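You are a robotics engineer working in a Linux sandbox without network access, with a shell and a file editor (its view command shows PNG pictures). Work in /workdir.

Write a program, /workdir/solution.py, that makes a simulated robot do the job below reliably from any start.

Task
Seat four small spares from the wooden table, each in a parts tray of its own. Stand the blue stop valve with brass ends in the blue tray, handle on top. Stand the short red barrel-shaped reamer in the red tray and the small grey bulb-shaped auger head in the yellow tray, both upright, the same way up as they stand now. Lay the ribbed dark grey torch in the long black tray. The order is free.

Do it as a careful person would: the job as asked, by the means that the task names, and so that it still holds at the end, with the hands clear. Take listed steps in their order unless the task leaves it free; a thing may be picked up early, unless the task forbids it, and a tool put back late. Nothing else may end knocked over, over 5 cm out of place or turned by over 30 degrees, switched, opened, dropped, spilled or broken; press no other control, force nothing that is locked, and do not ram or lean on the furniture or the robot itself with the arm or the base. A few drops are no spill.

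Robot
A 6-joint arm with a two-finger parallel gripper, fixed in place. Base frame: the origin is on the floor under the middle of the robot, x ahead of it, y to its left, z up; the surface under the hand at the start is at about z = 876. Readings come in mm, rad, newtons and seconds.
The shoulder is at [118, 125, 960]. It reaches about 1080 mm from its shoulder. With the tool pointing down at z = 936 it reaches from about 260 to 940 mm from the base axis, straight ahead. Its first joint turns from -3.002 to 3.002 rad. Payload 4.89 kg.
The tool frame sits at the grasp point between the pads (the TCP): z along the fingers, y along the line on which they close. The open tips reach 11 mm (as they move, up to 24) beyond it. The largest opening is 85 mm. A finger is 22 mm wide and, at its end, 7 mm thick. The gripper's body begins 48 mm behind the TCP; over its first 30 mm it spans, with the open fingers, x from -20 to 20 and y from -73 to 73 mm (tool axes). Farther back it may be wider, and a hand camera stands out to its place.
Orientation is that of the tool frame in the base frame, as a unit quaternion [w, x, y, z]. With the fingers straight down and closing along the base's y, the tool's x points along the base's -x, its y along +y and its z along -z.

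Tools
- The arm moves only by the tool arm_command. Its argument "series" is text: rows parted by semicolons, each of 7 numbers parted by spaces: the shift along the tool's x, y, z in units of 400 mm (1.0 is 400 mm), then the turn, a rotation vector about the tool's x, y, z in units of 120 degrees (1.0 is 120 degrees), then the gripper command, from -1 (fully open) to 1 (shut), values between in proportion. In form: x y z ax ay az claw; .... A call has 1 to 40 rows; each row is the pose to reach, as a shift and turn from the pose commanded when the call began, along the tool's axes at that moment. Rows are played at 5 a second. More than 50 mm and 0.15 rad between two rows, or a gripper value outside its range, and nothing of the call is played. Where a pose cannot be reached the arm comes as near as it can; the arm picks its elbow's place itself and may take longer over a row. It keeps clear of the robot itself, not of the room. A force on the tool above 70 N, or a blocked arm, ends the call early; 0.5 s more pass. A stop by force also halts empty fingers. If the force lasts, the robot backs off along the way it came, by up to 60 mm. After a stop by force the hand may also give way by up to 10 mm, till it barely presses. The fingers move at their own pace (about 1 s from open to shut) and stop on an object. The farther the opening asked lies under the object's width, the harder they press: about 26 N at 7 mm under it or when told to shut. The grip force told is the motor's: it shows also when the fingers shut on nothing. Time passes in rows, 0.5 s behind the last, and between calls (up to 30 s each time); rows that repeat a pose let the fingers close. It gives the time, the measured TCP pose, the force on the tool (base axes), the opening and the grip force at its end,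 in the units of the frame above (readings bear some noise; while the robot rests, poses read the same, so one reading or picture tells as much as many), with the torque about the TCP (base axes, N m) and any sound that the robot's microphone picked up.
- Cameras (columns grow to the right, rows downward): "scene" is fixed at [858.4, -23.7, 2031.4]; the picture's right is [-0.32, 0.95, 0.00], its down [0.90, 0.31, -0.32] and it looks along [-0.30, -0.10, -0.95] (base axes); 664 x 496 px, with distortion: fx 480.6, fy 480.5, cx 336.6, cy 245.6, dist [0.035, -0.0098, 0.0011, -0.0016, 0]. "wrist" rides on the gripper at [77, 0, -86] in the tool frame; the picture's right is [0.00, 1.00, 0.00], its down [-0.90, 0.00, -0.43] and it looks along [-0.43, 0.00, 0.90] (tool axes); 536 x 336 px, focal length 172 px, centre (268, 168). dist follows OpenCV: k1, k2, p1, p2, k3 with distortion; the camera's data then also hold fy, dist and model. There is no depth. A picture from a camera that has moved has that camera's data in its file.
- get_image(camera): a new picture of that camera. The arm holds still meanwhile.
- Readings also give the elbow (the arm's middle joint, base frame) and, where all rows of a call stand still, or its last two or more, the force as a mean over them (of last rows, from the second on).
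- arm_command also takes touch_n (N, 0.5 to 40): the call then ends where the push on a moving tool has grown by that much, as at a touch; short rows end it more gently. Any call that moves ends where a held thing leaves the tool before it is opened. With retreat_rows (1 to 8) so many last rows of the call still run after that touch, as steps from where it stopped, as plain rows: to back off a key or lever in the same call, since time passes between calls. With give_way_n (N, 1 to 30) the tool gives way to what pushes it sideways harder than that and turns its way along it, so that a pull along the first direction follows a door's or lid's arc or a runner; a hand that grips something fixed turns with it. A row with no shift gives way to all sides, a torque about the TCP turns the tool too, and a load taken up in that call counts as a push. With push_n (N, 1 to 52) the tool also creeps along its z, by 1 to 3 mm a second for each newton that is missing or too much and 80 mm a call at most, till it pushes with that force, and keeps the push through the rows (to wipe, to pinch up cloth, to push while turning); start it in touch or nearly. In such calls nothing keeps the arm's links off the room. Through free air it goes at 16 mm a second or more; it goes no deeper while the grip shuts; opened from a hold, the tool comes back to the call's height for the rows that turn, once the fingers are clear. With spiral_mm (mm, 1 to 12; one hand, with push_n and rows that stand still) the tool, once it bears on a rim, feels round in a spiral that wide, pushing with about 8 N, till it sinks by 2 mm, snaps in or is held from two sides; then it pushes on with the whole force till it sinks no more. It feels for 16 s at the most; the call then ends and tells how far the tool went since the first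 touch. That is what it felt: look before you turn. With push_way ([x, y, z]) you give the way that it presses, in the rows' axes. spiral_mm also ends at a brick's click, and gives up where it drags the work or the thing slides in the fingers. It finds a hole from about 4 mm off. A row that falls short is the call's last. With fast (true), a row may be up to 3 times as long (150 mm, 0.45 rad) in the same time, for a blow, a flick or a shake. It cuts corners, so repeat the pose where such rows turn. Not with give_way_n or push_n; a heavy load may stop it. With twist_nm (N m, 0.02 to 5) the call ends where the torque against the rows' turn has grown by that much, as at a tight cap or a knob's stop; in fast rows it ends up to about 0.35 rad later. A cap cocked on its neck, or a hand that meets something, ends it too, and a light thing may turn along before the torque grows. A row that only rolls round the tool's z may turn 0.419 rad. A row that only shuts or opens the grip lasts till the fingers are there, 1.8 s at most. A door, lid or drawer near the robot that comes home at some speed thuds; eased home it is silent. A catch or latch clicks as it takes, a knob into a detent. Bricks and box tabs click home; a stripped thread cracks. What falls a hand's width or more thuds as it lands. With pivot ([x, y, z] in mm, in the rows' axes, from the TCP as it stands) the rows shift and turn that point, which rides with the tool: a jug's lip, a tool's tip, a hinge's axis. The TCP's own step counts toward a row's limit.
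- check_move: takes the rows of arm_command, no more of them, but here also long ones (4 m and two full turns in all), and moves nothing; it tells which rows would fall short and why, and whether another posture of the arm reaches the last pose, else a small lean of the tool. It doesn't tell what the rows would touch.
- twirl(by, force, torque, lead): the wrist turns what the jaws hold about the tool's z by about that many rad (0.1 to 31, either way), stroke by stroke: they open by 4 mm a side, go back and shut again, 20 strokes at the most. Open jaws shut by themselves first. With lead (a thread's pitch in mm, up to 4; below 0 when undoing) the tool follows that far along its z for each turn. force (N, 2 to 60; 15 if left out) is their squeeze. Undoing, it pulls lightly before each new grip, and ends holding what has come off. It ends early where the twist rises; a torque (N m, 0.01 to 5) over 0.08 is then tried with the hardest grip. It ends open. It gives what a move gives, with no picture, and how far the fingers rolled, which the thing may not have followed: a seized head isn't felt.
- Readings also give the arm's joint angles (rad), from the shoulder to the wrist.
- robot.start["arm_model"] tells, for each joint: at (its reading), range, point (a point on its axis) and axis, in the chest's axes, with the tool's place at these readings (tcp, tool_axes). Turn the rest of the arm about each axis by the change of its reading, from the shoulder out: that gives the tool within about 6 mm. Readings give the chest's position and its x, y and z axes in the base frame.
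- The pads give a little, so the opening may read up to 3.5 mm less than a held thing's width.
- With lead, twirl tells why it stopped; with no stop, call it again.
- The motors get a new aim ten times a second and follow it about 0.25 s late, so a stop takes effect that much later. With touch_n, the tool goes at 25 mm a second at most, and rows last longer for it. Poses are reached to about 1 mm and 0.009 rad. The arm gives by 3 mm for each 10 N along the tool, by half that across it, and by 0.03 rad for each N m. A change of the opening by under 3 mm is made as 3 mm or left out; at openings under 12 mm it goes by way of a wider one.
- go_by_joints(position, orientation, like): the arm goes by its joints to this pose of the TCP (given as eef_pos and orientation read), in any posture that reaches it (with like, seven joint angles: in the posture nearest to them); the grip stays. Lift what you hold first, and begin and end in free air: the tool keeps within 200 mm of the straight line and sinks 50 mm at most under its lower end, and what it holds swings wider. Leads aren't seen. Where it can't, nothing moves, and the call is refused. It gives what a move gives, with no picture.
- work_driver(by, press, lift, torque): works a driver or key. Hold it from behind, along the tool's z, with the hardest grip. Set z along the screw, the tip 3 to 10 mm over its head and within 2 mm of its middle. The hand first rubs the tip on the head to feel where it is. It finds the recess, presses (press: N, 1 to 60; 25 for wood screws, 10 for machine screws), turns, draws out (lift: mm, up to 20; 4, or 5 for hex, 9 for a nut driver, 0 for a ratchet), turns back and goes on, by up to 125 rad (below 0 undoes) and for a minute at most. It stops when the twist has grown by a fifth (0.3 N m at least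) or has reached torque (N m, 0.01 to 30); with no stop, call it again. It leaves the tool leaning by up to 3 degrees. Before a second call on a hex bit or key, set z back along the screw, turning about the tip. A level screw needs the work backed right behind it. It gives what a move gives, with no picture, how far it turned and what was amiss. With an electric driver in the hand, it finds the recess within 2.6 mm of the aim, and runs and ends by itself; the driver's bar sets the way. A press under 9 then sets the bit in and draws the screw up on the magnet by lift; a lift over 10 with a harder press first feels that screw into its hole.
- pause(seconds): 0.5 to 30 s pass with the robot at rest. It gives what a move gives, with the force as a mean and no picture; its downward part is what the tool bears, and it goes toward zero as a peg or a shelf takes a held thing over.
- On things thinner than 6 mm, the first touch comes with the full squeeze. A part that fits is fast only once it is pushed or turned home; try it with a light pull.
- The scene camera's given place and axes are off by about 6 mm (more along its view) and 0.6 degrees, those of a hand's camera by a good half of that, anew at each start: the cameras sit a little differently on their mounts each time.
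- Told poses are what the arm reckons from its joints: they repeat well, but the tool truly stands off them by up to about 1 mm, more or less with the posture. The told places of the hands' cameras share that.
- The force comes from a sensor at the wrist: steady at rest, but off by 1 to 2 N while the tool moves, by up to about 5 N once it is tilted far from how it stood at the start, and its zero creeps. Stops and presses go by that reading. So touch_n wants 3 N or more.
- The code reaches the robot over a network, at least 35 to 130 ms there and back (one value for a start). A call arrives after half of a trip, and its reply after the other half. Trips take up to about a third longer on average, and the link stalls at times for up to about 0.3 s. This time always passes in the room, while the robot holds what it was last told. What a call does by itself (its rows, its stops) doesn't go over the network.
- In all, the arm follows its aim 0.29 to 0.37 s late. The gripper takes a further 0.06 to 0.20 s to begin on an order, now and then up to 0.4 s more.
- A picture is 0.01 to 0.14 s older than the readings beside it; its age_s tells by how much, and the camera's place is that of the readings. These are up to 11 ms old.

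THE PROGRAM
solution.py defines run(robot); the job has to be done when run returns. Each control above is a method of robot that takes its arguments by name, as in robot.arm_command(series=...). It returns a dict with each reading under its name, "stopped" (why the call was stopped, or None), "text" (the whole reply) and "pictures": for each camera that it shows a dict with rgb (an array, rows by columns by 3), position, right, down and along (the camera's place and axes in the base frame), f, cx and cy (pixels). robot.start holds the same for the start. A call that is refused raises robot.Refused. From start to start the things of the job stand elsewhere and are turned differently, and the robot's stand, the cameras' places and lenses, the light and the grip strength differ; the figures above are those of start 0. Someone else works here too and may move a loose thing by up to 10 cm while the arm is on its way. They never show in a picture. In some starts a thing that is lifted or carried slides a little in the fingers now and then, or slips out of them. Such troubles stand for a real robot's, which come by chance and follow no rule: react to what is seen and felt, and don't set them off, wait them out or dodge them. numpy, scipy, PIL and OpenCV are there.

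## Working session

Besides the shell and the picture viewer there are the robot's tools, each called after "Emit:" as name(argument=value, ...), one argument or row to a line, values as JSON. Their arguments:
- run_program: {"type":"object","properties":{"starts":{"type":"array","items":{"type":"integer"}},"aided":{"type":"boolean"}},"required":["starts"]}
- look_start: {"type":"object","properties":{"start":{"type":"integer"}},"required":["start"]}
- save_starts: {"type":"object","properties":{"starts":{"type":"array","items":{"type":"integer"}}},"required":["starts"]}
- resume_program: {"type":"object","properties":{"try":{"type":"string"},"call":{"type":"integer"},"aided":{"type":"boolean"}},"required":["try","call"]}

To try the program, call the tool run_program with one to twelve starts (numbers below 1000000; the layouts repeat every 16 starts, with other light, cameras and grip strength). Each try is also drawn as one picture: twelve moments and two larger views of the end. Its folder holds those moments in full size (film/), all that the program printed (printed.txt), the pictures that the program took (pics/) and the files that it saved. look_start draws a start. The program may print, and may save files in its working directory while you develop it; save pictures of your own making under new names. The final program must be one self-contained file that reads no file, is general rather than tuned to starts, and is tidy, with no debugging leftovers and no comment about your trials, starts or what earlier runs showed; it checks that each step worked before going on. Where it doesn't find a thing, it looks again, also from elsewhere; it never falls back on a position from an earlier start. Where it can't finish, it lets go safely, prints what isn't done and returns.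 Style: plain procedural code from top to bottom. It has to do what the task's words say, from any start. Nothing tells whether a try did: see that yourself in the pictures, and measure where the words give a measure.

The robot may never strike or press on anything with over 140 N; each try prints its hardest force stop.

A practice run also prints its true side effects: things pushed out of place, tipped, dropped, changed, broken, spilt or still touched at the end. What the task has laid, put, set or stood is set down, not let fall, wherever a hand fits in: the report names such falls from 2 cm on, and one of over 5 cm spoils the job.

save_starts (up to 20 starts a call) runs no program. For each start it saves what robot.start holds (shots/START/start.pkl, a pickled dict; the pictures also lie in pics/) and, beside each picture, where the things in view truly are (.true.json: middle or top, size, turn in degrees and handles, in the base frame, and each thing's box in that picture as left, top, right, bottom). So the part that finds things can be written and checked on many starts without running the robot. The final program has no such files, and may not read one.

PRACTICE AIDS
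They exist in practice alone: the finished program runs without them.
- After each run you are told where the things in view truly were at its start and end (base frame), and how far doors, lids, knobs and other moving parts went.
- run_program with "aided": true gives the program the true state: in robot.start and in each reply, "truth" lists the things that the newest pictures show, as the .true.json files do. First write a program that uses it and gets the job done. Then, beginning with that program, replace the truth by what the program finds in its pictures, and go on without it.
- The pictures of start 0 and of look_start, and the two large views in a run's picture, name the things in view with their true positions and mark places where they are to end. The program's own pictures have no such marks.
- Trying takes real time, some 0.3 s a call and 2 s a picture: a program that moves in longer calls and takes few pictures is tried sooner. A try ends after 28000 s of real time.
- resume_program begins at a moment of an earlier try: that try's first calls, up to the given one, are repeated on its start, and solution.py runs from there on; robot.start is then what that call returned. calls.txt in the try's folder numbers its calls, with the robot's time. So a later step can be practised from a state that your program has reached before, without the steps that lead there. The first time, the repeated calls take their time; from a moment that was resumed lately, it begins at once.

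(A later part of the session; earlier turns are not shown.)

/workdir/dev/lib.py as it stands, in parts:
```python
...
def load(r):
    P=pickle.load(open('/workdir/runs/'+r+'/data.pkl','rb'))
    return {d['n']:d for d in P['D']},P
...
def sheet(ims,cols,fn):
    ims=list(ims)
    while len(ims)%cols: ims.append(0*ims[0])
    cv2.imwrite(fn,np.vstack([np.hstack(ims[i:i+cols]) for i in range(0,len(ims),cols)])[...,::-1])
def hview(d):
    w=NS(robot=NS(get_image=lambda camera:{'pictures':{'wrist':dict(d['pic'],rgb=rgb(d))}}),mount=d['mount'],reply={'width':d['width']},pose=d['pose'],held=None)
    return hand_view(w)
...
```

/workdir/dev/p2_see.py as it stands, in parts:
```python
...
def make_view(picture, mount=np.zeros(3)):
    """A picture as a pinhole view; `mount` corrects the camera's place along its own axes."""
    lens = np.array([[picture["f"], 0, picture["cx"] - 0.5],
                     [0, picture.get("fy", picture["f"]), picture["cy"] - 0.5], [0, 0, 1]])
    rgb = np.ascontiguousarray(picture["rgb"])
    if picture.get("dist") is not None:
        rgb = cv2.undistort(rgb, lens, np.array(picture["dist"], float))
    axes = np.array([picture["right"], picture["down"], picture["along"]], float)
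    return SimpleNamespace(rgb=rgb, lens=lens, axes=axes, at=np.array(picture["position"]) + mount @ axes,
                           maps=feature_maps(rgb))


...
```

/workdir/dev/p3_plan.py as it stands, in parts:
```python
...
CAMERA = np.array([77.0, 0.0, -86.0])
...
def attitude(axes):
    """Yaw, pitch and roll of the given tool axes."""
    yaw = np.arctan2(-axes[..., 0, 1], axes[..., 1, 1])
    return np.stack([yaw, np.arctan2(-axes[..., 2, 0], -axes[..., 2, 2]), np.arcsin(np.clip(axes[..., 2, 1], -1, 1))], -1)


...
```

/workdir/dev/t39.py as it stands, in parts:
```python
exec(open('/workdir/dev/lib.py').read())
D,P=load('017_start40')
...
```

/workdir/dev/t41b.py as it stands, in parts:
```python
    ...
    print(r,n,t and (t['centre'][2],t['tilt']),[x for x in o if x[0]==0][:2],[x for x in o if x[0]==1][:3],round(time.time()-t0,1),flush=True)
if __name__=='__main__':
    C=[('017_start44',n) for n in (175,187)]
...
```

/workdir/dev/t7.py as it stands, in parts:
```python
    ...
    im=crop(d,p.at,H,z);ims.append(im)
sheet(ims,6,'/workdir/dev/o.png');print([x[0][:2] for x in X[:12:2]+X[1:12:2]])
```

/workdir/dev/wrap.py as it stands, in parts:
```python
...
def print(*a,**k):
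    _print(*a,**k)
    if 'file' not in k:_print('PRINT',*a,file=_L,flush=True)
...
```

Emit:
run_program(
  starts=[100,101,102,103,104,105,106,107,108,109],
  aided=false,
)

```text
start 100: the program ran to its end; ended at 870 s after 357 calls; force stops 1, the hardest at 74 N; side effects: stock bin tipped; stock bin was pushed out of place; picture: runs/020_start100/film.png
truly, at the start (base frame, mm): blue stop valve middle [892.0, 65.0, 908.0], turned -155.0 degrees; 25 mm weld cap bin top [420.0, -130.0, 880.0], turned -90.0 degrees; hand reamer middle [879.0, 176.0, 901.0], turned -151.0 degrees; 25 mm weld bend bin top [420.0, 110.0, 880.0], turned -90.0 degrees; auger head middle [580.0, -41.0, 910.0], turned 62.0 degrees; 15 mm brass cap bin top [670.0, -370.0, 880.0], turned -90.0 degrees; inspection torch middle [713.0, -588.0, 895.0], turned -130.0 degrees; black accessory tray top [430.0, -450.0, 912.0], turned -90.0 degrees; black accessory tray middle [430.0, -450.0, 918.0], turned -90.0 degrees; twenty-five mm weld cap bin middle [420.0, -130.0, 926.0], turned -90.0 degrees
truly, at the end (base frame, mm): blue stop valve middle [417.0, -131.0, 912.0], turned -159.0 degrees; hand reamer middle [368.0, 132.0, 901.0], turned 120.0 degrees; auger head middle [680.0, -360.0, 914.0], turned 17.0 degrees; 15 mm brass cap bin top [671.0, -370.0, 880.0], turned -90.0 degrees; inspection torch middle [437.0, -450.0, 931.0], turned -131.0 degrees; black accessory tray top [430.0, -450.0, 912.0], turned -90.0 degrees; black accessory tray middle [430.0, -450.0, 918.0], turned -90.0 degrees; coiled test lead middle [623.0, -674.0, 878.0]; fifteen mm brass cap bin middle [671.0, -370.0, 926.0], turned -90.0 degrees; battery tester test key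 middle [627.0, -785.0, 943.0], slid to -0.0 (shut 0.0, open 5.0); stop valve knob middle [417.0, -131.0, 958.0], turned to 1.3 degrees (shut 0.0, open 90.0); drain gun trigger middle [813.0, -635.0, 976.0], slid to -0.0 (shut 0.0, open 5.0); twenty-five mm weld cap bin middle [419.0, -130.0, 926.0], turned -90.0 degrees
truly, parts that move: pipe wrench hook jaw slides from -18 (shut) to 20 (open) mm: 0 at the start, 0 to 0 on the way, 0 at the end; stop valve knob turns from 0 (shut) to 90 (open) degrees: -0 at the start, -0 to 1.4 on the way, 1.3 at the end; black listening case right latch turns from 0 (shut) to 170 (open) degrees: 170 at the start, 170 to 170 on the way, 170 at the end; aluminium pipe wrench hook jaw slides from -24 (shut) to 28 (open) mm: 0 at the start, 0 to 0 on the way, 0 at the end; hand tube bender arm turns from 0 (shut) to 170 (open) degrees: 0 at the start, 0 to 0 on the way, 0 at the end; drain gun drum turns from 0 (shut) to 360 (open) degrees: -0 at the start, -0 to -0 on the way, -0 at the end; drain gun trigger slides from 0 (shut) to 5 (open) mm: -0 at the start, -0 to -0 on the way, -0 at the end; steel tool box left latch turns from 0 (shut) to 170 (open) degrees: 170 at the start, 170 to 170 on the way, 170 at the end
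auger head: it slid in the fingers
auger head: it slipped out of the fingers
auger head: it is no longer where it was seen
auger head: it is no longer where it was seen
auger head: it slipped out of the fingers
reamer: it slipped out of the fingers
reamer: it slipped out of the fingers
reamer: it slid in the fingers
reamer: it slid in the fingers
reamer: it slipped out of the fingers
reamer: it slipped out of the fingers
All four parts are seated.

start 101: the program ran to its end; ended at 305 s after 123 calls; force stops 0; side effects: none; picture: runs/020_start101/film.png
truly, at the start (base frame, mm): blue stop valve middle [908.0, -19.0, 908.0], turned -70.0 degrees; 25 mm weld cap bin top [420.0, -80.0, 880.0], turned -90.0 degrees; hand reamer middle [885.0, 159.0, 901.0], turned 93.0 degrees; 25 mm weld bend bin top [420.0, 160.0, 880.0], turned -90.0 degrees; auger head middle [671.0, 17.0, 910.0], turned 23.0 degrees; 15 mm brass cap bin top [670.0, -320.0, 880.0], turned -90.0 degrees; inspection torch middle [713.0, -538.0, 895.0], turned -130.0 degrees; black accessory tray top [430.0, -400.0, 912.0], turned -90.0 degrees; twenty-five mm weld bend bin middle [420.0, 160.0, 926.0], turned -90.0 degrees; battery pack middle [492.0, 514.0, 970.0], turned -114.0 degrees; twenty-five mm weld cap bin middle [420.0, -80.0, 926.0], turned -90.0 degrees
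truly, at the end (base frame, mm): blue stop valve middle [419.0, -81.0, 912.0], turned -77.0 degrees; 25 mm weld cap bin top [420.0, -80.0, 880.0], turned -90.0 degrees; hand reamer middle [413.0, 172.0, 905.0], turned 91.0 degrees; 25 mm weld bend bin top [420.0, 160.0, 880.0], turned -90.0 degrees; auger head middle [666.0, -299.0, 914.0], turned 1.0 degrees; 15 mm brass cap bin top [670.0, -320.0, 880.0], turned -90.0 degrees; inspection torch middle [432.0, -398.0, 931.0], turned -127.0 degrees; black accessory tray top [430.0, -400.0, 912.0], turned -90.0 degrees; black accessory tray middle [430.0, -400.0, 918.0], turned -90.0 degrees; fifteen mm brass cap bin middle [670.0, -320.0, 926.0], turned -90.0 degrees; stop valve knob middle [419.0, -81.0, 958.0], turned to 0.0 degrees (shut 0.0, open 90.0); twenty-five mm weld cap bin middle [420.0, -80.0, 926.0], turned -90.0 degrees; coiled test lead middle [623.0, -624.0, 878.0]; drain gun trigger middle [813.0, -585.0, 976.0], slid to -0.0 (shut 0.0, open 5.0); battery tester test key middle [627.0, -735.0, 943.0], slid to -0.0 (shut 0.0, open 5.0)
truly, parts that move: pipe wrench hook jaw slides from -18 (shut) to 20 (open) mm: 0 at the start, 0 to 0 on the way, 0 at the end; drain gun trigger slides from 0 (shut) to 5 (open) mm: -0 at the start, -0 to -0 on the way, -0 at the end; battery tester test key slides from 0 (shut) to 5 (open) mm: -0 at the start, -0 to -0 on the way, -0 at the end; drain gun drum turns from 0 (shut) to 360 (open) degrees: -0 at the start, -0 to -0 on the way, -0 at the end; steel tool box right latch turns from 0 (shut) to 170 (open) degrees: 170 at the start, 170 to 170 on the way, 170 at the end; stop valve knob turns from 0 (shut) to 90 (open) degrees: 0 at the start, 0 to 0 on the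 way, 0 at the end; hand tube bender arm turns from 0 (shut) to 170 (open) degrees: 0 at the start, 0 to 0 on the way, 0 at the end; black listening case right latch turns from 0 (shut) to 170 (open) degrees: 170 at the start, 170 to 170 on the way, 170 at the end
All four parts are seated.

start 102: the program ran to its end; ended at 384 s after 151 calls; force stops 0; side effects: none; picture: runs/020_start102/film.png
truly, at the start (base frame, mm): blue stop valve middle [887.0, -19.0, 908.0], turned -127.0 degrees; 25 mm weld cap bin top [420.0, -130.0, 880.0], turned -90.0 degrees; hand reamer middle [872.0, 89.0, 901.0], turned -139.0 degrees; 25 mm weld bend bin top [420.0, 110.0, 880.0], turned -90.0 degrees; auger head middle [582.0, -135.0, 910.0], turned -128.0 degrees; 15 mm brass cap bin top [670.0, -370.0, 880.0], turned -90.0 degrees; inspection torch middle [713.0, -588.0, 895.0], turned -130.0 degrees; black accessory tray top [430.0, -450.0, 912.0], turned -90.0 degrees; twenty-five mm weld bend bin middle [420.0, 110.0, 926.0], turned -90.0 degrees; leaflet middle [645.0, 155.0, 876.0], its own corners [[569.0, 32.0, 876.0], [729.0, 38.0, 876.0], [721.0, 278.0, 876.0], [561.0, 272.0, 876.0]], 100% lying open; twenty-five mm weld cap bin middle [420.0, -130.0, 926.0], turned -90.0 degrees; battery pack middle [492.0, 464.0, 970.0], turned -114.0 degrees
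truly, at the end (base frame, mm): blue stop valve middle [420.0, -131.0, 912.0], turned -144.0 degrees; hand reamer middle [406.0, 125.0, 905.0], turned -164.0 degrees; 25 mm weld bend bin top [420.0, 110.0, 880.0], turned -90.0 degrees; auger head middle [667.0, -377.0, 914.0], turned -133.0 degrees; inspection torch middle [427.0, -452.0, 931.0], turned -127.0 degrees; black accessory tray top [430.0, -450.0, 912.0], turned -90.0 degrees; black accessory tray middle [430.0, -450.0, 918.0], turned -90.0 degrees; fifteen mm brass cap bin middle [670.0, -370.0, 926.0], turned -90.0 degrees; stop valve knob middle [420.0, -131.0, 958.0], turned to 0.0 degrees (shut 0.0, open 90.0); twenty-five mm weld cap bin middle [420.0, -130.0, 926.0], turned -90.0 degrees; coiled test lead middle [623.0, -674.0, 878.0]; drain gun trigger middle [813.0, -635.0, 976.0], slid to -0.0 (shut 0.0, open 5.0)
truly, parts that move: pipe wrench hook jaw slides from -18 (shut) to 20 (open) mm: 0 at the start, 0 to 0 on the way, 0 at the end; stop valve knob turns from 0 (shut) to 90 (open) degrees: 0 at the start, 0 to 0.1 on the way, 0 at the end; drain gun trigger slides from 0 (shut) to 5 (open) mm: -0 at the start, -0 to -0 on the way, -0 at the end; drain gun drum turns from 0 (shut) to 360 (open) degrees: -0 at the start, -0 to -0 on the way, -0 at the end; steel tool box left latch turns from 0 (shut) to 170 (open) degrees: 170 at the start, 170 to 170 on the way, 170 at the end; hand tube bender arm turns from 0 (shut) to 170 (open) degrees: 0 at the start, 0 to 0 on the way, 0 at the end; black listening case right latch turns from 0 (shut) to 170 (open) degrees: 170 at the start, 170 to 170 on the way, 170 at the end; aluminium pipe wrench hook jaw slides from -24 (shut) to 28 (open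) mm: 0 at the start, 0 to 0 on the way, 0 at the end
valve: the fingers did not close on it
valve: it slipped out of the fingers
All four parts are seated.

start 103: the program ran to its end; ended at 332 s after 137 calls; force stops 0; side effects: none; picture: runs/020_start103/film.png
truly, at the start (base frame, mm): blue stop valve middle [916.0, 50.0, 908.0], turned 97.0 degrees; 25 mm weld cap bin top [420.0, -80.0, 880.0], turned -90.0 degrees; hand reamer middle [911.0, 165.0, 901.0], turned 16.0 degrees; 25 mm weld bend bin top [420.0, 160.0, 880.0], turned -90.0 degrees; auger head middle [669.0, -109.0, 910.0], turned -160.0 degrees; 15 mm brass cap bin top [670.0, -320.0, 880.0], turned -90.0 degrees; inspection torch middle [713.0, -538.0, 895.0], turned -130.0 degrees; black accessory tray top [430.0, -400.0, 912.0], turned -90.0 degrees; black accessory tray middle [430.0, -400.0, 918.0], turned -90.0 degrees; fifteen mm brass cap bin middle [670.0, -320.0, 926.0], turned -90.0 degrees; coiled test lead middle [623.0, -624.0, 878.0]; twenty-five mm weld cap bin middle [420.0, -80.0, 926.0], turned -90.0 degrees
truly, at the end (base frame, mm): blue stop valve middle [418.0, -77.0, 912.0], turned 103.0 degrees; hand reamer middle [409.0, 149.0, 905.0], turned 14.0 degrees; 25 mm weld bend bin top [420.0, 160.0, 880.0], turned -90.0 degrees; auger head middle [647.0, -342.0, 914.0], turned -127.0 degrees; 15 mm brass cap bin top [670.0, -320.0, 880.0], turned -90.0 degrees; inspection torch middle [432.0, -398.0, 931.0], turned -128.0 degrees; black accessory tray top [430.0, -400.0, 912.0], turned -90.0 degrees; black accessory tray middle [430.0, -400.0, 918.0], turned -90.0 degrees; coiled test lead middle [623.0, -624.0, 878.0]; fifteen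 mm brass cap bin middle [670.0, -320.0, 926.0], turned -90.0 degrees; battery tester test key middle [627.0, -735.0, 943.0], slid to -0.0 (shut 0.0, open 5.0); stop valve knob middle [418.0, -77.0, 958.0], turned to 0.0 degrees (shut 0.0, open 90.0); drain gun trigger middle [813.0, -585.0, 976.0], slid to -0.0 (shut 0.0, open 5.0); twenty-five mm weld cap bin middle [420.0, -80.0, 926.0], turned -90.0 degrees; battery tester middle [645.0, -790.0, 906.0], turned -98.0 degrees
truly, parts that move: pipe wrench hook jaw slides from -18 (shut) to 20 (open) mm: 0 at the start, 0 to 0 on the way, 0 at the end; stop valve knob turns from 0 (shut) to 90 (open) degrees: -0 at the start, -0 to -0 on the way, 0 at the end; black listening case right latch turns from 0 (shut) to 170 (open) degrees: 170 at the start, 170 to 170 on the way, 170 at the end; aluminium pipe wrench hook jaw slides from -24 (shut) to 28 (open) mm: 0 at the start, 0 to 0 on the way, 0 at the end; hand tube bender arm turns from 0 (shut) to 170 (open) degrees: 0 at the start, 0 to 0 on the way, 0 at the end; drain gun drum turns from 0 (shut) to 360 (open) degrees: -0 at the start, -0 to -0 on the way, -0 at the end; drain gun trigger slides from 0 (shut) to 5 (open) mm: -0 at the start, -0 to -0 on the way, -0 at the end; steel tool box left latch turns from 0 (shut) to 170 (open) degrees: 170 at the start, 170 to 170 on the way, 170 at the end
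auger head: it slid in the fingers
torch: it slipped out of the fingers
All four parts are seated.

start 104: the program ran to its end; ended at 341 s after 135 calls; force stops 0; side effects: none; picture: runs/020_start104/film.png
truly, at the start (base frame, mm): blue stop valve middle [915.0, -100.0, 908.0], turned -90.0 degrees; 25 mm weld cap bin top [420.0, -130.0, 880.0], turned -90.0 degrees; hand reamer middle [876.0, 77.0, 901.0], turned -125.0 degrees; 25 mm weld bend bin top [420.0, 110.0, 880.0], turned -90.0 degrees; auger head middle [624.0, -45.0, 910.0], turned -52.0 degrees; 15 mm brass cap bin top [670.0, -370.0, 880.0], turned -90.0 degrees; inspection torch middle [713.0, -588.0, 895.0], turned -130.0 degrees; black accessory tray top [430.0, -450.0, 912.0], turned -90.0 degrees; twenty-five mm weld cap bin middle [420.0, -130.0, 926.0], turned -90.0 degrees; fifteen mm brass cap bin middle [670.0, -370.0, 926.0], turned -90.0 degrees; strap wrench middle [795.0, -121.0, 890.0], turned -94.0 degrees; twenty-five mm weld bend bin middle [420.0, 110.0, 926.0], turned -90.0 degrees; black accessory tray middle [430.0, -450.0, 918.0], turned -90.0 degrees
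truly, at the end (base frame, mm): blue stop valve middle [421.0, -132.0, 912.0], turned -84.0 degrees; hand reamer middle [450.0, 128.0, 905.0], turned -101.0 degrees; 25 mm weld bend bin top [420.0, 110.0, 880.0], turned -90.0 degrees; auger head middle [667.0, -339.0, 914.0], turned -57.0 degrees; 15 mm brass cap bin top [670.0, -370.0, 880.0], turned -90.0 degrees; inspection torch middle [427.0, -454.0, 931.0], turned -128.0 degrees; black accessory tray top [430.0, -450.0, 912.0], turned -90.0 degrees; black accessory tray middle [430.0, -450.0, 918.0], turned -90.0 degrees; fifteen mm brass cap bin middle [670.0, -370.0, 926.0], turned -90.0 degrees; stop valve knob middle [421.0, -132.0, 958.0], turned to 0.0 degrees (shut 0.0, open 90.0); twenty-five mm weld cap bin middle [420.0, -130.0, 926.0], turned -90.0 degrees; coiled test lead middle [623.0, -674.0, 878.0]; drain gun trigger middle [813.0, -635.0, 976.0], slid to -0.0 (shut 0.0, open 5.0); battery tester test key middle [627.0, -785.0, 943.0], slid to -0.0 (shut 0.0, open 5.0)
truly, parts that move: pipe wrench hook jaw slides from -18 (shut) to 20 (open) mm: 0 at the start, 0 to 0 on the way, 0 at the end; drain gun trigger slides from 0 (shut) to 5 (open) mm: -0 at the start, -0 to -0 on the way, -0 at the end; drain gun drum turns from 0 (shut) to 360 (open) degrees: -0 at the start, -0 to -0 on the way, -0 at the end; battery tester test key slides from 0 (shut) to 5 (open) mm: -0 at the start, -0 to -0 on the way, -0 at the end; stop valve knob turns from 0 (shut) to 90 (open) degrees: 0 at the start, 0 to 0.1 on the way, 0 at the end; hand tube bender arm turns from 0 (shut) to 170 (open) degrees: 0 at the start, 0 to 0 on the way, 0 at the end; aluminium pipe wrench hook jaw slides from -24 (shut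) to 28 (open) mm: 0 at the start, 0 to 0 on the way, 0 at the end; black listening case right latch turns from 0 (shut) to 170 (open) degrees: 170 at the start, 170 to 170 on the way, 170 at the end
reamer: it slipped out of the fingers
All four parts are seated.

start 105: the program ran to its end; ended at 309 s after 123 calls; force stops 0; side effects: none; picture: runs/020_start105/film.png
truly, at the start (base frame, mm): blue stop valve middle [876.0, -66.0, 908.0], turned 79.0 degrees; 25 mm weld cap bin top [420.0, -130.0, 880.0], turned -90.0 degrees; hand reamer middle [911.0, 177.0, 901.0], turned 1.0 degrees; 25 mm weld bend bin top [420.0, 110.0, 880.0], turned -90.0 degrees; auger head middle [688.0, -27.0, 910.0], turned -160.0 degrees; 15 mm brass cap bin top [670.0, -370.0, 880.0], turned -90.0 degrees; inspection torch middle [713.0, -588.0, 895.0], turned -130.0 degrees; black accessory tray top [430.0, -450.0, 912.0], turned -90.0 degrees; black accessory tray middle [430.0, -450.0, 918.0], turned -90.0 degrees
truly, at the end (base frame, mm): blue stop valve middle [415.0, -129.0, 912.0], turned 82.0 degrees; 25 mm weld cap bin top [420.0, -130.0, 880.0], turned -90.0 degrees; hand reamer middle [418.0, 98.0, 905.0], turned -8.0 degrees; 25 mm weld bend bin top [420.0, 110.0, 880.0], turned -90.0 degrees; auger head middle [659.0, -380.0, 914.0], turned -137.0 degrees; 15 mm brass cap bin top [670.0, -370.0, 880.0], turned -90.0 degrees; inspection torch middle [427.0, -451.0, 931.0], turned -131.0 degrees; black accessory tray top [430.0, -450.0, 912.0], turned -90.0 degrees; black accessory tray middle [430.0, -450.0, 918.0], turned -90.0 degrees; coiled test lead middle [623.0, -674.0, 878.0]; fifteen mm brass cap bin middle [670.0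, -370.0, 926.0], turned -90.0 degrees; battery tester test key middle [627.0, -785.0, 943.0], slid to -0.0 (shut 0.0, open 5.0); stop valve knob middle [415.0, -129.0, 958.0], turned to 0.1 degrees (shut 0.0, open 90.0); drain gun trigger middle [813.0, -635.0, 976.0], slid to -0.0 (shut 0.0, open 5.0); twenty-five mm weld cap bin middle [420.0, -130.0, 926.0], turned -90.0 degrees
truly, parts that move: stop valve knob turns from 0 (shut) to 90 (open) degrees: 0 at the start, 0 to 0.1 on the way, 0.1 at the end; pipe wrench hook jaw slides from -18 (shut) to 20 (open) mm: 0 at the start, 0 to 0 on the way, 0 at the end; black listening case right latch turns from 0 (shut) to 170 (open) degrees: 170 at the start, 170 to 170 on the way, 170 at the end; aluminium pipe wrench hook jaw slides from -24 (shut) to 28 (open) mm: 0 at the start, 0 to 0 on the way, 0 at the end; hand tube bender arm turns from 0 (shut) to 170 (open) degrees: 0 at the start, 0 to 0 on the way, 0 at the end; drain gun drum turns from 0 (shut) to 360 (open) degrees: -0 at the start, -0 to -0 on the way, -0 at the end; drain gun trigger slides from 0 (shut) to 5 (open) mm: -0 at the start, -0 to -0 on the way, -0 at the end; battery tester test key slides from 0 (shut) to 5 (open) mm: -0 at the start, -0 to -0 on the way, -0 at the end
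All four parts are seated.

start 106: the program ran to its end; ended at 443 s after 182 calls; force stops 0; side effects: stock bin was pushed out of place; picture: runs/020_start106/film.png
truly, at the start (base frame, mm): blue stop valve middle [886.0, -93.0, 908.0], turned 109.0 degrees; 25 mm weld cap bin top [420.0, -130.0, 880.0], turned -90.0 degrees; hand reamer middle [863.0, 54.0, 901.0], turned 88.0 degrees; 25 mm weld bend bin top [420.0, 110.0, 880.0], turned -90.0 degrees; auger head middle [701.0, -97.0, 910.0], turned -25.0 degrees; 15 mm brass cap bin top [670.0, -370.0, 880.0], turned -90.0 degrees; inspection torch middle [713.0, -588.0, 895.0], turned -130.0 degrees; black accessory tray top [430.0, -450.0, 912.0], turned -90.0 degrees; twenty-five mm weld cap bin middle [420.0, -130.0, 926.0], turned -90.0 degrees; fifteen mm brass cap bin middle [670.0, -370.0, 926.0], turned -90.0 degrees; black accessory tray middle [430.0, -450.0, 918.0], turned -90.0 degrees; strap wrench middle [795.0, -121.0, 890.0], turned -94.0 degrees; stop valve knob middle [886.0, -93.0, 954.0], turned to -0.0 degrees (shut 0.0, open 90.0)
truly, at the end (base frame, mm): blue stop valve middle [425.0, -130.0, 912.0], turned 111.0 degrees; hand reamer middle [342.0, 96.0, 905.0], turned 106.0 degrees; 25 mm weld bend bin top [352.0, 106.0, 880.0], turned -77.0 degrees; auger head middle [658.0, -379.0, 914.0], turned -6.0 degrees; 15 mm brass cap bin top [670.0, -370.0, 880.0], turned -90.0 degrees; inspection torch middle [427.0, -454.0, 931.0], turned -127.0 degrees; black accessory tray top [430.0, -450.0, 912.0], turned -90.0 degrees; black accessory tray middle [430.0, -450.0, 918.0], turned -90.0 degrees; coiled test lead middle [623.0, -674.0, 878.0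]; fifteen mm brass cap bin middle [670.0, -370.0, 926.0], turned -90.0 degrees; battery tester test key middle [627.0, -785.0, 943.0], slid to -0.0 (shut 0.0, open 5.0); stop valve knob middle [425.0, -130.0, 958.0], turned to 0.0 degrees (shut 0.0, open 90.0); drain gun trigger middle [813.0, -635.0, 976.0], slid to -0.0 (shut 0.0, open 5.0); twenty-five mm weld cap bin middle [420.0, -130.0, 926.0], turned -90.0 degrees; battery tester middle [645.0, -840.0, 906.0], turned -98.0 degrees
truly, parts that move: stop valve knob turns from 0 (shut) to 90 (open) degrees: -0 at the start, -0 to 0.2 on the way, 0 at the end; pipe wrench hook jaw slides from -18 (shut) to 20 (open) mm: 0 at the start, 0 to 0 on the way, 0 at the end; black listening case right latch turns from 0 (shut) to 170 (open) degrees: 170 at the start, 170 to 170 on the way, 170 at the end; aluminium pipe wrench hook jaw slides from -24 (shut) to 28 (open) mm: 0 at the start, 0 to 0 on the way, 0 at the end; hand tube bender arm turns from 0 (shut) to 170 (open) degrees: 0 at the start, 0 to 0 on the way, 0 at the end; drain gun drum turns from 0 (shut) to 360 (open) degrees: -0 at the start, -0 to -0 on the way, -0 at the end; drain gun trigger slides from 0 (shut) to 5 (open) mm: -0 at the start, -0 to -0 on the way, -0 at the end; battery tester test key slides from 0 (shut) to 5 (open) mm: -0 at the start, -0 to -0 on the way, -0 at the end
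reamer: it touched something on its way down
reamer: it touched something on its way down
reamer: it touched something on its way down
reamer: it touched something on its way down
reamer: it touched something on its way down
reamer: it touched something on its way down
reamer: it touched something on its way down
reamer: it touched something on its way down
reamer: it touched something on its way down
reamer: it touched something on its way down
reamer: it touched something on its way down
reamer: it touched something on its way down
reamer: it touched something on its way down
reamer: it touched something on its way down
reamer: it touched something on its way down
reamer: it touched something on its way down
All four parts are seated.

start 107: the program ran to its end; ended at 315 s after 123 calls; force stops 0; side effects: none; picture: runs/020_start107/film.png
truly, at the start (base frame, mm): blue stop valve middle [914.0, -18.0, 908.0], turned -89.0 degrees; 25 mm weld cap bin top [420.0, -130.0, 880.0], turned -90.0 degrees; hand reamer middle [866.0, 247.0, 901.0], turned -1.0 degrees; 25 mm weld bend bin top [420.0, 110.0, 880.0], turned -90.0 degrees; auger head middle [698.0, -31.0, 910.0], turned 46.0 degrees; 15 mm brass cap bin top [670.0, -370.0, 880.0], turned -90.0 degrees; inspection torch middle [713.0, -588.0, 895.0], turned -130.0 degrees; black accessory tray top [430.0, -450.0, 912.0], turned -90.0 degrees; twenty-five mm weld bend bin middle [420.0, 110.0, 926.0], turned -90.0 degrees; leaflet middle [645.0, 155.0, 876.0], its own corners [[569.0, 32.0, 876.0], [729.0, 38.0, 876.0], [721.0, 278.0, 876.0], [561.0, 272.0, 876.0]], 100% lying open; pipe wrench middle [787.0, 149.0, 887.0], turned -82.0 degrees; twenty-five mm weld cap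 bin middle [420.0, -130.0, 926.0], turned -90.0 degrees; battery pack middle [492.0, 464.0, 970.0], turned -114.0 degrees; pipe wrench hook jaw middle [809.0, 39.0, 887.0], slid to 0.0 (shut -18.0, open 20.0)
truly, at the end (base frame, mm): blue stop valve middle [422.0, -132.0, 912.0], turned -84.0 degrees; hand reamer middle [406.0, 136.0, 905.0], turned 35.0 degrees; 25 mm weld bend bin top [420.0, 110.0, 880.0], turned -90.0 degrees; auger head middle [667.0, -350.0, 914.0], turned 26.0 degrees; 15 mm brass cap bin top [670.0, -370.0, 880.0], turned -90.0 degrees; inspection torch middle [433.0, -451.0, 931.0], turned -126.0 degrees; black accessory tray top [430.0, -450.0, 912.0], turned -90.0 degrees; black accessory tray middle [430.0, -450.0, 918.0], turned -90.0 degrees; fifteen mm brass cap bin middle [670.0, -370.0, 926.0], turned -90.0 degrees; stop valve knob middle [422.0, -132.0, 958.0], turned to 0.3 degrees (shut 0.0, open 90.0); twenty-five mm weld cap bin middle [420.0, -130.0, 926.0], turned -90.0 degrees; coiled test lead middle [623.0, -674.0, 878.0]; drain gun trigger middle [813.0, -635.0, 976.0], slid to -0.0 (shut 0.0, open 5.0); battery tester test key middle [627.0, -785.0, 943.0], slid to -0.0 (shut 0.0, open 5.0)
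truly, parts that move: pipe wrench hook jaw slides from -18 (shut) to 20 (open) mm: 0 at the start, 0 to 0 on the way, 0 at the end; drain gun trigger slides from 0 (shut) to 5 (open) mm: -0 at the start, -0 to -0 on the way, -0 at the end; drain gun drum turns from 0 (shut) to 360 (open) degrees: -0 at the start, -0 to -0 on the way, -0 at the end; battery tester test key slides from 0 (shut) to 5 (open) mm: -0 at the start, -0 to -0 on the way, -0 at the end; steel tool box right latch turns from 0 (shut) to 170 (open) degrees: 170 at the start, 170 to 170 on the way, 170 at the end; stop valve knob turns from 0 (shut) to 90 (open) degrees: -0 at the start, -0 to 0.3 on the way, 0.3 at the end; hand tube bender arm turns from 0 (shut) to 170 (open) degrees: 0 at the start, 0 to 0 on the way, 0 at the end; black listening case right latch turns from 0 (shut) to 170 (open) degrees: 170 at the start, 170 to 170 on the way, 170 at the end
All four parts are seated.

start 108: the program ran to its end; ended at 311 s after 123 calls; force stops 0; side effects: none; picture: runs/020_start108/film.png
truly, at the start (base frame, mm): blue stop valve middle [888.0, -67.0, 908.0], turned 53.0 degrees; 25 mm weld cap bin top [420.0, -130.0, 880.0], turned -90.0 degrees; hand reamer middle [873.0, 57.0, 901.0], turned 171.0 degrees; 25 mm weld bend bin top [420.0, 110.0, 880.0], turned -90.0 degrees; auger head middle [635.0, -33.0, 910.0], turned 157.0 degrees; 15 mm brass cap bin top [670.0, -370.0, 880.0], turned -90.0 degrees; inspection torch middle [713.0, -588.0, 895.0], turned -130.0 degrees; black accessory tray top [430.0, -450.0, 912.0], turned -90.0 degrees; black accessory tray middle [430.0, -450.0, 918.0], turned -90.0 degrees; twenty-five mm weld cap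 bin middle [420.0, -130.0, 926.0], turned -90.0 degrees; fifteen mm brass cap bin middle [670.0, -370.0, 926.0], turned -90.0 degrees
truly, at the end (base frame, mm): blue stop valve middle [426.0, -129.0, 912.0], turned 51.0 degrees; hand reamer middle [407.0, 108.0, 905.0], turned -170.0 degrees; 25 mm weld bend bin top [420.0, 110.0, 880.0], turned -90.0 degrees; auger head middle [658.0, -382.0, 914.0], turned -168.0 degrees; 15 mm brass cap bin top [670.0, -370.0, 880.0], turned -90.0 degrees; inspection torch middle [436.0, -450.0, 931.0], turned -131.0 degrees; black accessory tray top [430.0, -450.0, 912.0], turned -90.0 degrees; black accessory tray middle [430.0, -450.0, 918.0], turned -90.0 degrees; coiled test lead middle [623.0, -674.0, 878.0]; fifteen mm brass cap bin middle [670.0, -370.0, 926.0], turned -90.0 degrees; battery tester test key middle [627.0, -785.0, 943.0], slid to -0.0 (shut 0.0, open 5.0); drain gun trigger middle [813.0, -635.0, 976.0], slid to -0.0 (shut 0.0, open 5.0); stop valve knob middle [426.0, -129.0, 958.0], turned to 0.2 degrees (shut 0.0, open 90.0); battery tester middle [645.0, -840.0, 906.0], turned -98.0 degrees; twenty-five mm weld cap bin middle [420.0, -130.0, 926.0], turned -90.0 degrees
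truly, parts that move: stop valve knob turns from 0 (shut) to 90 (open) degrees: 0 at the start, 0 to 0.3 on the way, 0.2 at the end; pipe wrench hook jaw slides from -18 (shut) to 20 (open) mm: 0 at the start, 0 to 0 on the way, 0 at the end; black listening case right latch turns from 0 (shut) to 170 (open) degrees: 170 at the start, 170 to 170 on the way, 170 at the end; aluminium pipe wrench hook jaw slides from -24 (shut) to 28 (open) mm: 0 at the start, 0 to 0 on the way, 0 at the end; hand tube bender arm turns from 0 (shut) to 170 (open) degrees: 0 at the start, 0 to 0 on the way, 0 at the end; drain gun drum turns from 0 (shut) to 360 (open) degrees: -0 at the start, -0 to -0 on the way, -0 at the end; drain gun trigger slides from 0 (shut) to 5 (open) mm: -0 at the start, -0 to -0 on the way, -0 at the end; battery tester test key slides from 0 (shut) to 5 (open) mm: -0 at the start, -0 to -0 on the way, -0 at the end
All four parts are seated.

start 109: the program ran to its end; ended at 324 s after 123 calls; force stops 0; side effects: none; picture: runs/020_start109/film.png
truly, at the start (base frame, mm): blue stop valve middle [880.0, 43.0, 908.0], turned -83.0 degrees; 25 mm weld cap bin top [420.0, -130.0, 880.0], turned -90.0 degrees; hand reamer middle [972.0, 227.0, 901.0], turned 108.0 degrees; 25 mm weld bend bin top [420.0, 110.0, 880.0], turned -90.0 degrees; auger head middle [559.0, -113.0, 910.0], turned -9.0 degrees; 15 mm brass cap bin top [670.0, -370.0, 880.0], turned -90.0 degrees; inspection torch middle [713.0, -588.0, 895.0], turned -130.0 degrees; black accessory tray top [430.0, -450.0, 912.0], turned -90.0 degrees; twenty-five mm weld cap bin middle [420.0, -130.0, 926.0], turned -90.0 degrees; twenty-five mm weld bend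 bin middle [420.0, 110.0, 926.0], turned -90.0 degrees
truly, at the end (base frame, mm): blue stop valve middle [420.0, -129.0, 912.0], turned -84.0 degrees; 25 mm weld cap bin top [420.0, -130.0, 880.0], turned -90.0 degrees; hand reamer middle [444.0, 142.0, 905.0], turned 147.0 degrees; 25 mm weld bend bin top [420.0, 110.0, 880.0], turned -90.0 degrees; auger head middle [648.0, -390.0, 914.0], turned 24.0 degrees; 15 mm brass cap bin top [670.0, -370.0, 880.0], turned -90.0 degrees; inspection torch middle [431.0, -446.0, 931.0], turned -127.0 degrees; black accessory tray top [430.0, -450.0, 912.0], turned -90.0 degrees; black accessory tray middle [430.0, -450.0, 918.0], turned -90.0 degrees; fifteen mm brass cap bin middle [670.0, -370.0, 926.0], turned -90.0 degrees; stop valve knob middle [420.0, -129.0, 958.0], turned to 0.3 degrees (shut 0.0, open 90.0); twenty-five mm weld cap bin middle [420.0, -130.0, 926.0], turned -90.0 degrees; coiled test lead middle [623.0, -674.0, 878.0]; drain gun trigger middle [813.0, -635.0, 976.0], slid to -0.0 (shut 0.0, open 5.0)
truly, parts that move: pipe wrench hook jaw slides from -18 (shut) to 20 (open) mm: 0 at the start, 0 to 0 on the way, 0 at the end; stop valve knob turns from 0 (shut) to 90 (open) degrees: 0 at the start, 0 to 0.3 on the way, 0.3 at the end; black listening case right latch turns from 0 (shut) to 170 (open) degrees: 170 at the start, 170 to 170 on the way, 170 at the end; aluminium pipe wrench hook jaw slides from -24 (shut) to 28 (open) mm: 0 at the start, 0 to 0 on the way, 0 at the end; hand tube bender arm turns from 0 (shut) to 170 (open) degrees: 0 at the start, 0 to 0 on the way, 0 at the end; drain gun drum turns from 0 (shut) to 360 (open) degrees: -0 at the start, -0 to -0 on the way,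 -0 at the end; drain gun trigger slides from 0 (shut) to 5 (open) mm: -0 at the start, -0 to -0 on the way, -0 at the end; battery tester test key slides from 0 (shut) to 5 (open) mm: -0 at the start, -0 to -0 on the way, -0 at the end
All four parts are seated.
```

```bash
cd /workdir && ls runs/020_start106 runs/020_start106/film && ls runs/020_start106/pics | wc -l && sed -n 60,182p runs/020_start106/calls.txt | awk '{printf "%s:%s:%s ", $1,$2,substr($4,1,3)}'; ls runs/020_start106/pics | head -100 | tr '\n' ' '
```

```text
runs/020_start106:
calls.txt
film
film.png
pics
printed.txt
solution.py

runs/020_start106/film:
00_0s.png
01_19s.png
02_33s.png
03_86s.png
04_108s.png
05_136s.png
06_179s.png
07_210s.png
08_248s.png
09_324s.png
10_380s.png
11_443s.png
116
60:138.3:arm 61:139.8:arm 62:143.0:arm 63:144.8:arm 64:146.6:arm 65:146.7:get 66:148.3:arm 67:148.3:get 68:166.9:arm 69:166.9:get 70:168.5:arm 71:168.6:get 72:175.4:arm 73:175.4:get 74:178.9:arm 75:180.6:arm 76:182.3:arm 77:188.6:arm 78:188.7:get 79:191.8:arm 80:196.7:arm 81:197.8:arm 82:199.6:arm 83:200.7:arm 84:202.3:arm 85:203.4:arm 86:205.0:arm 87:206.0:arm 88:207.6:arm 89:208.7:arm 90:210.3:arm 91:211.5:arm 92:213.1:arm 93:214.2:arm 94:215.7:arm 95:216.8:arm 96:218.4:arm 97:219.5:arm 98:221.0:arm 99:222.1:arm 100:223.7:arm 101:224.8:arm 102:226.4:arm 103:227.5:arm 104:229.2:arm 105:230.2:arm 106:231.8:arm 107:232.9:arm 108:234.5:arm 109:235.6:arm 110:236.7:arm 111:238.5:arm 112:240.8:arm 113:246.3:arm 114:247.6:arm 115:247.7:get 116:249.3:arm 117:249.4:get 118:254.7:arm 119:254.8:get 120:258.2:arm 121:259.9:arm 122:261.7:arm 123:267.3:arm 124:267.4:get 125:270.5:arm 126:273.9:arm 127:275.4:arm 128:277.8:arm 129:279.7:arm 130:281.5:arm 131:281.6:get 132:283.1:arm 133:283.2:get 134:291.4:arm 135:291.5:get 136:293.1:arm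 137:293.2:get 138:299.4:arm 139:299.5:get 140:301.1:arm 141:301.2:get 142:323.7:arm 143:323.8:get 144:325.4:arm 145:325.4:get 146:333.2:arm 147:333.2:get 148:336.7:arm 149:339.1:arm 150:340.8:arm 151:345.7:arm 152:345.8:get 153:349.1:arm 154:352.4:arm 155:353.9:arm 156:356.4:arm 157:360.4:arm 158:361.9:arm 159:362.0:get 160:363.6:arm 161:363.7:get 162:378.2:arm 163:378.3:get 164:379.9:arm 165:380.0:get 166:387.8:arm 167:387.9:get 168:389.4:arm 169:389.5:get 170:396.4:arm 171:396.4:get 172:398.0:arm 173:398.1:get 174:418.8:arm 175:418.9:get 176:420.4:arm 177:420.5:get 178:434.4:arm 179:434.4:get 180:436.0:arm 181:436.1:get 182:443.0:arm 000_scene.json 000_scene.png 000_wrist.json 000_wrist.png 002_wrist.json 002_wrist.png 004_wrist.json 004_wrist.png 007_wrist.json 007_wrist.png 009_wrist.json 009_wrist.png 011_wrist.json 011_wrist.png 014_wrist.json 014_wrist.png 017_wrist.json 017_wrist.png 019_wrist.json 019_wrist.png 022_wrist.json 022_wrist.png 024_wrist.json 024_wrist.png 027_wrist.json 027_wrist.png 029_wrist.json 029_wrist.png 030_wrist.json 030_wrist.png 031_scene.json 031_scene.png 034_wrist.json 034_wrist.png 036_wrist.json 036_wrist.png 039_wrist.json 039_wrist.png 046_wrist.json 046_wrist.png 055_wrist.json 055_wrist.png 057_wrist.json 057_wrist.png 060_wrist.json 060_wrist.png 062_wrist.json 062_wrist.png 065_wrist.json 065_wrist.png 071_wrist.json 071_wrist.png 081_wrist.json 081_wrist.png 083_wrist.json 083_wrist.png 086_wrist.json 086_wrist.png 088_wrist.json 088_wrist.png 090_wrist.json 090_wrist.png 097_wrist.json 097_wrist.png 139_wrist.json 139_wrist.png 141_wrist.json 141_wrist.png 143_wrist.json 143_wrist.png 149_wrist.json 149_wrist.png 157_wrist.json 157_wrist.png 159_wrist.json 159_wrist.png 162_wrist.json 162_wrist.png 164_wrist.json 164_wrist.png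 166_wrist.json 166_wrist.png 168_wrist.json 168_wrist.png 171_wrist.json 171_wrist.png 173_wrist.json 173_wrist.png 175_wrist.json 175_wrist.png 181_wrist.json 181_wrist.png 189_wrist.json 189_wrist.png 191_wrist.json 191_wrist.png 193_wrist.json 193_wrist.png 196_wrist.json 196_wrist.png 
```

View /workdir/runs/020_start106/film.png

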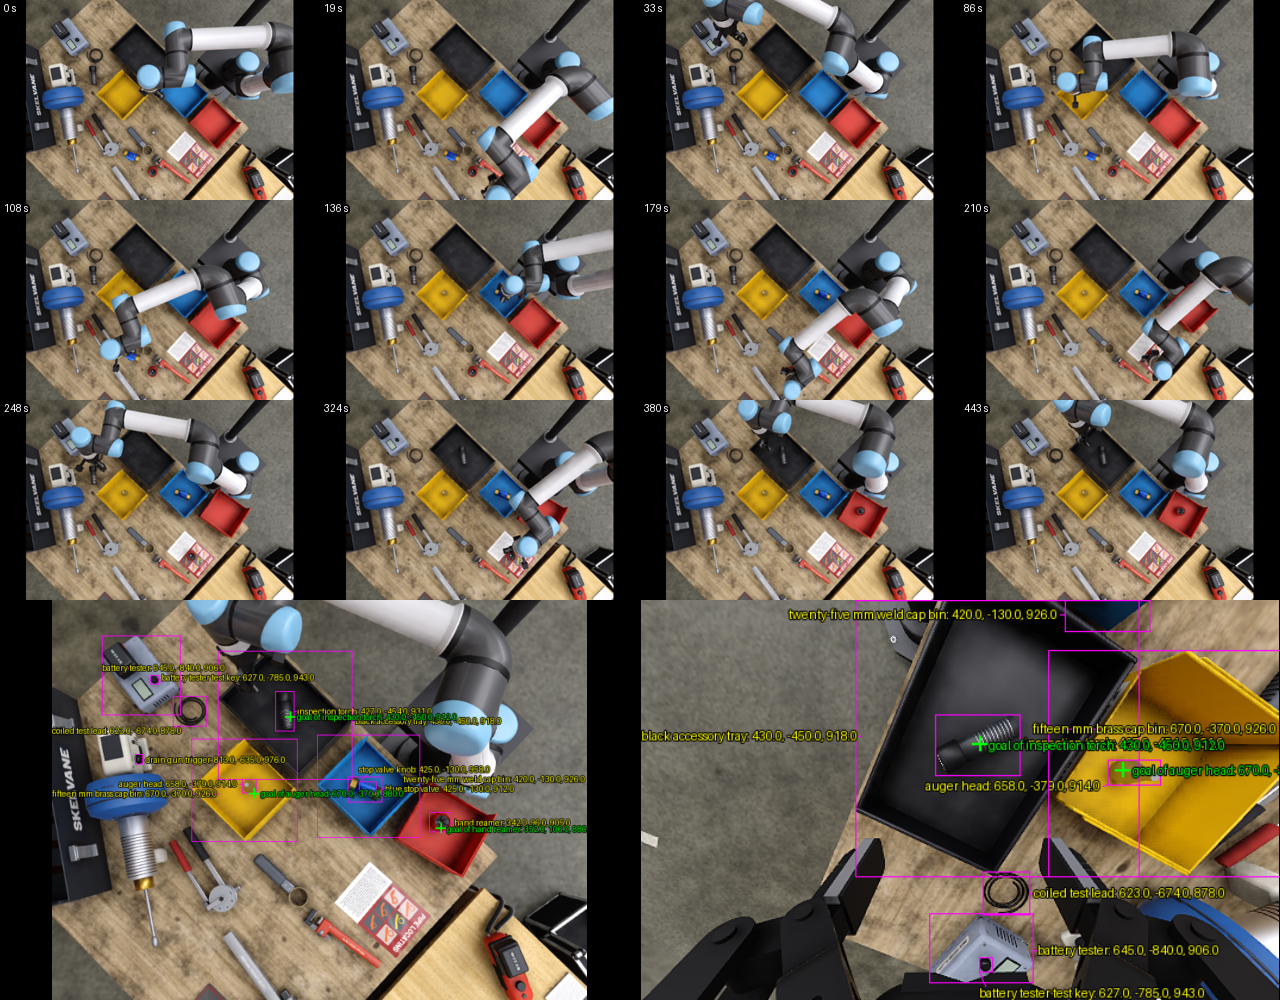

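View /workdir/runs/020_start100/film.png

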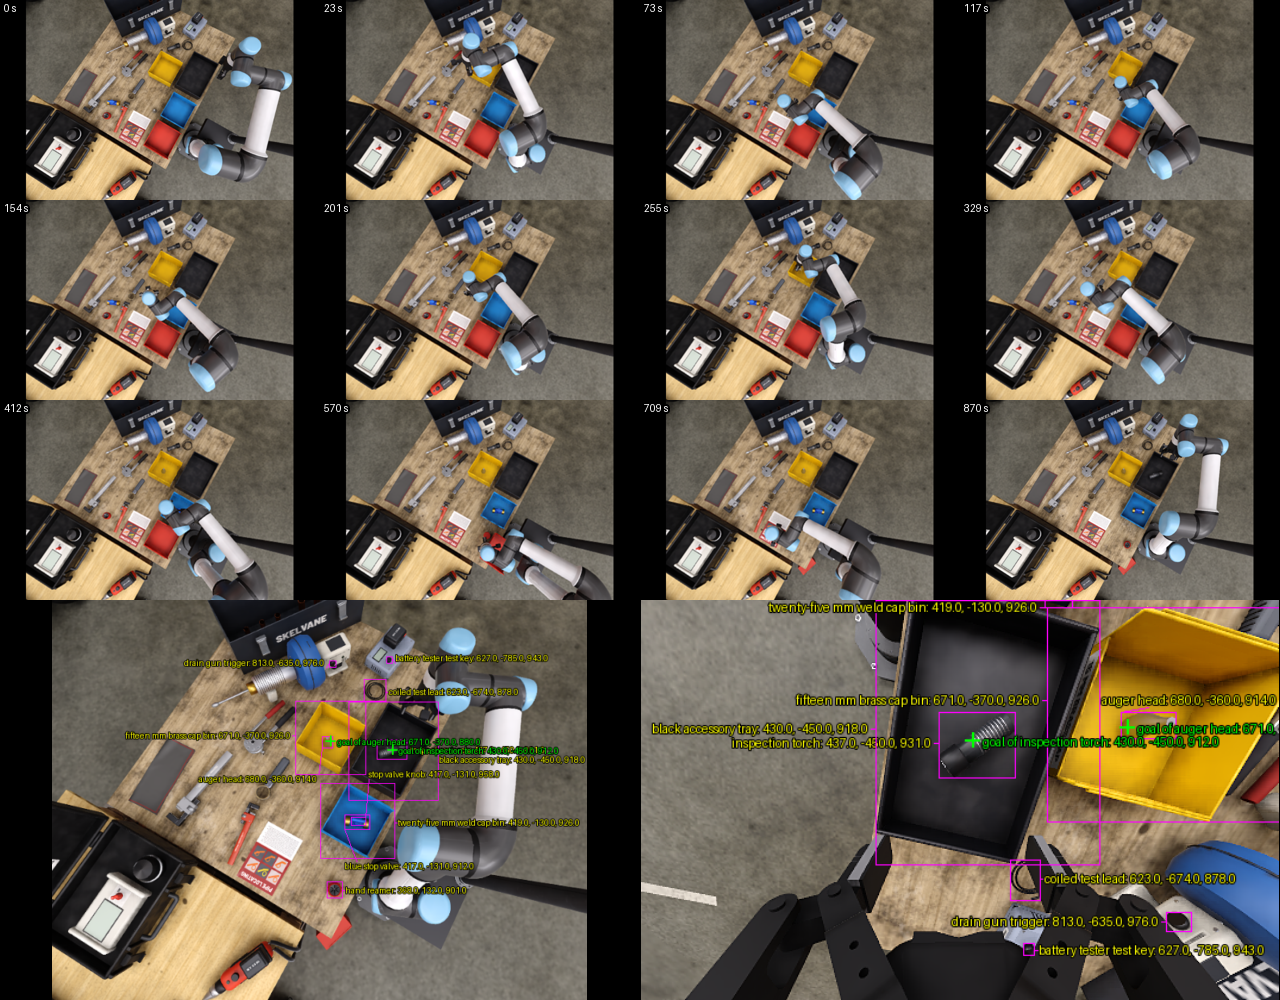

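```bash
cd /workdir && cat runs/020_start106/pics/090_wrist.json; cat > dev/t42.py <<'EOF'
import json,glob,os
exec(open('/workdir/dev/lib.py').read())
def pics(r):
    fs=sorted(glob.glob(f'/workdir/runs/{r}/pics/*.png'));fs=[f for f in fs if not os.path.basename(f).startswith('000')]
    calls=[l.split() for l in open(f'/workdir/runs/{r}/calls.txt') if 'get_image' in l]
    o={}
    for f,c in zip(fs,calls):
        j=json.load(open(f[:-3]+'json'));o[int(c[0])]=(f,j,float(c[1]))
    return o
def tcp(j):
    right,down,along=(np.array(j[k]) for k in('right','down','along'))
    y=right;x=-0.9*down-0.43*along;x/=np.linalg.norm(x);z=np.cross(x,y);A=np.c_[x,y,z]
    return np.r_[np.array(j['position'])-A@CAMERA,np.degrees(attitude(A))]
if __name__=='__main__':
    P=pics(sys.argv[1]);a,b=int(sys.argv[2]),int(sys.argv[3]);ims=[]
    for n,(f,j,t) in P.items():
        if a<=n<=b:
            if 'wrist' in f: print(n,t,tcp(j))
            im=cv2.resize(cv2.imread(f)[...,::-1],(400,250),interpolation=cv2.INTER_AREA).copy();cv2.putText(im,str(n),(5,22),0,.8,(255,255,0),2);ims.append(im)
    sheet(ims,4,'/workdir/dev/o.png')
EOF
python3 dev/t42.py 020_start106 66 152
```

```text
{"position": [930.1, 88.9, 1048.8], "right": [0.4069, -0.9135, 0.0012], "down": [-0.8275, -0.368, 0.4242], "along": [-0.387, -0.1736, -0.9056], "f": 171.6, "cx": 268.0, "cy": 168.0, "age_s": 0.041}67 148.3 [ 426.4 -192.  1042.3  -61.9  -10.     0.2]
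69 166.9 [ 843.9   -6.9 1035.7  -86.5  -10.1   -0.6]
71 168.6 [ 885.5   -1.3 1038.4  -86.   -10.     0.1]
73 175.4 [ 860.4   57.7  962.2 -156.    -0.4    0.1]
78 188.7 [ 413.9  107.1 1027.5 -139.9    0.2    0.2]
115 247.7 [ 649.1 -568.5 1036.6 -174.4  -10.    -0.1]
117 249.4 [ 652.9 -611.6 1038.1 -174.4  -10.    -0.1]
119 254.8 [ 710.3 -587.4  957.5 -129.3   -0.3    0.1]
124 267.4 [ 424.8 -454.1 1011.1 -127.     0.1   -0.1]
131 281.6 [ 413.1 -515.  1074.6 -121.6  -10.    -0.1]
133 283.2 [ 377.3 -492.7 1073.8 -121.6  -10.1    0.1]
135 291.5 [ 608.3 -416.6 1042.4 -119.6  -10.1    0. ]
137 293.2 [ 646.  -438.3 1042.8 -119.6  -10.1    0. ]
139 299.5 [ 406.6 -191.1 1041.3 -121.8  -10.     0.1]
141 301.2 [ 371.2 -168.  1041.4 -121.8  -10.     0.1]
143 323.8 [ 591.6  110.9 1038.8 -121.3  -10.     0. ]
145 325.4 [ 630.7   86.8 1038.2 -121.8  -10.1    0.1]
147 333.2 [ 645.   155.9  961.9 -126.5   -0.2   -0.2]
152 345.8 [ 424.2   96.7 1027.1 -125.1   -0.    -0. ]
```

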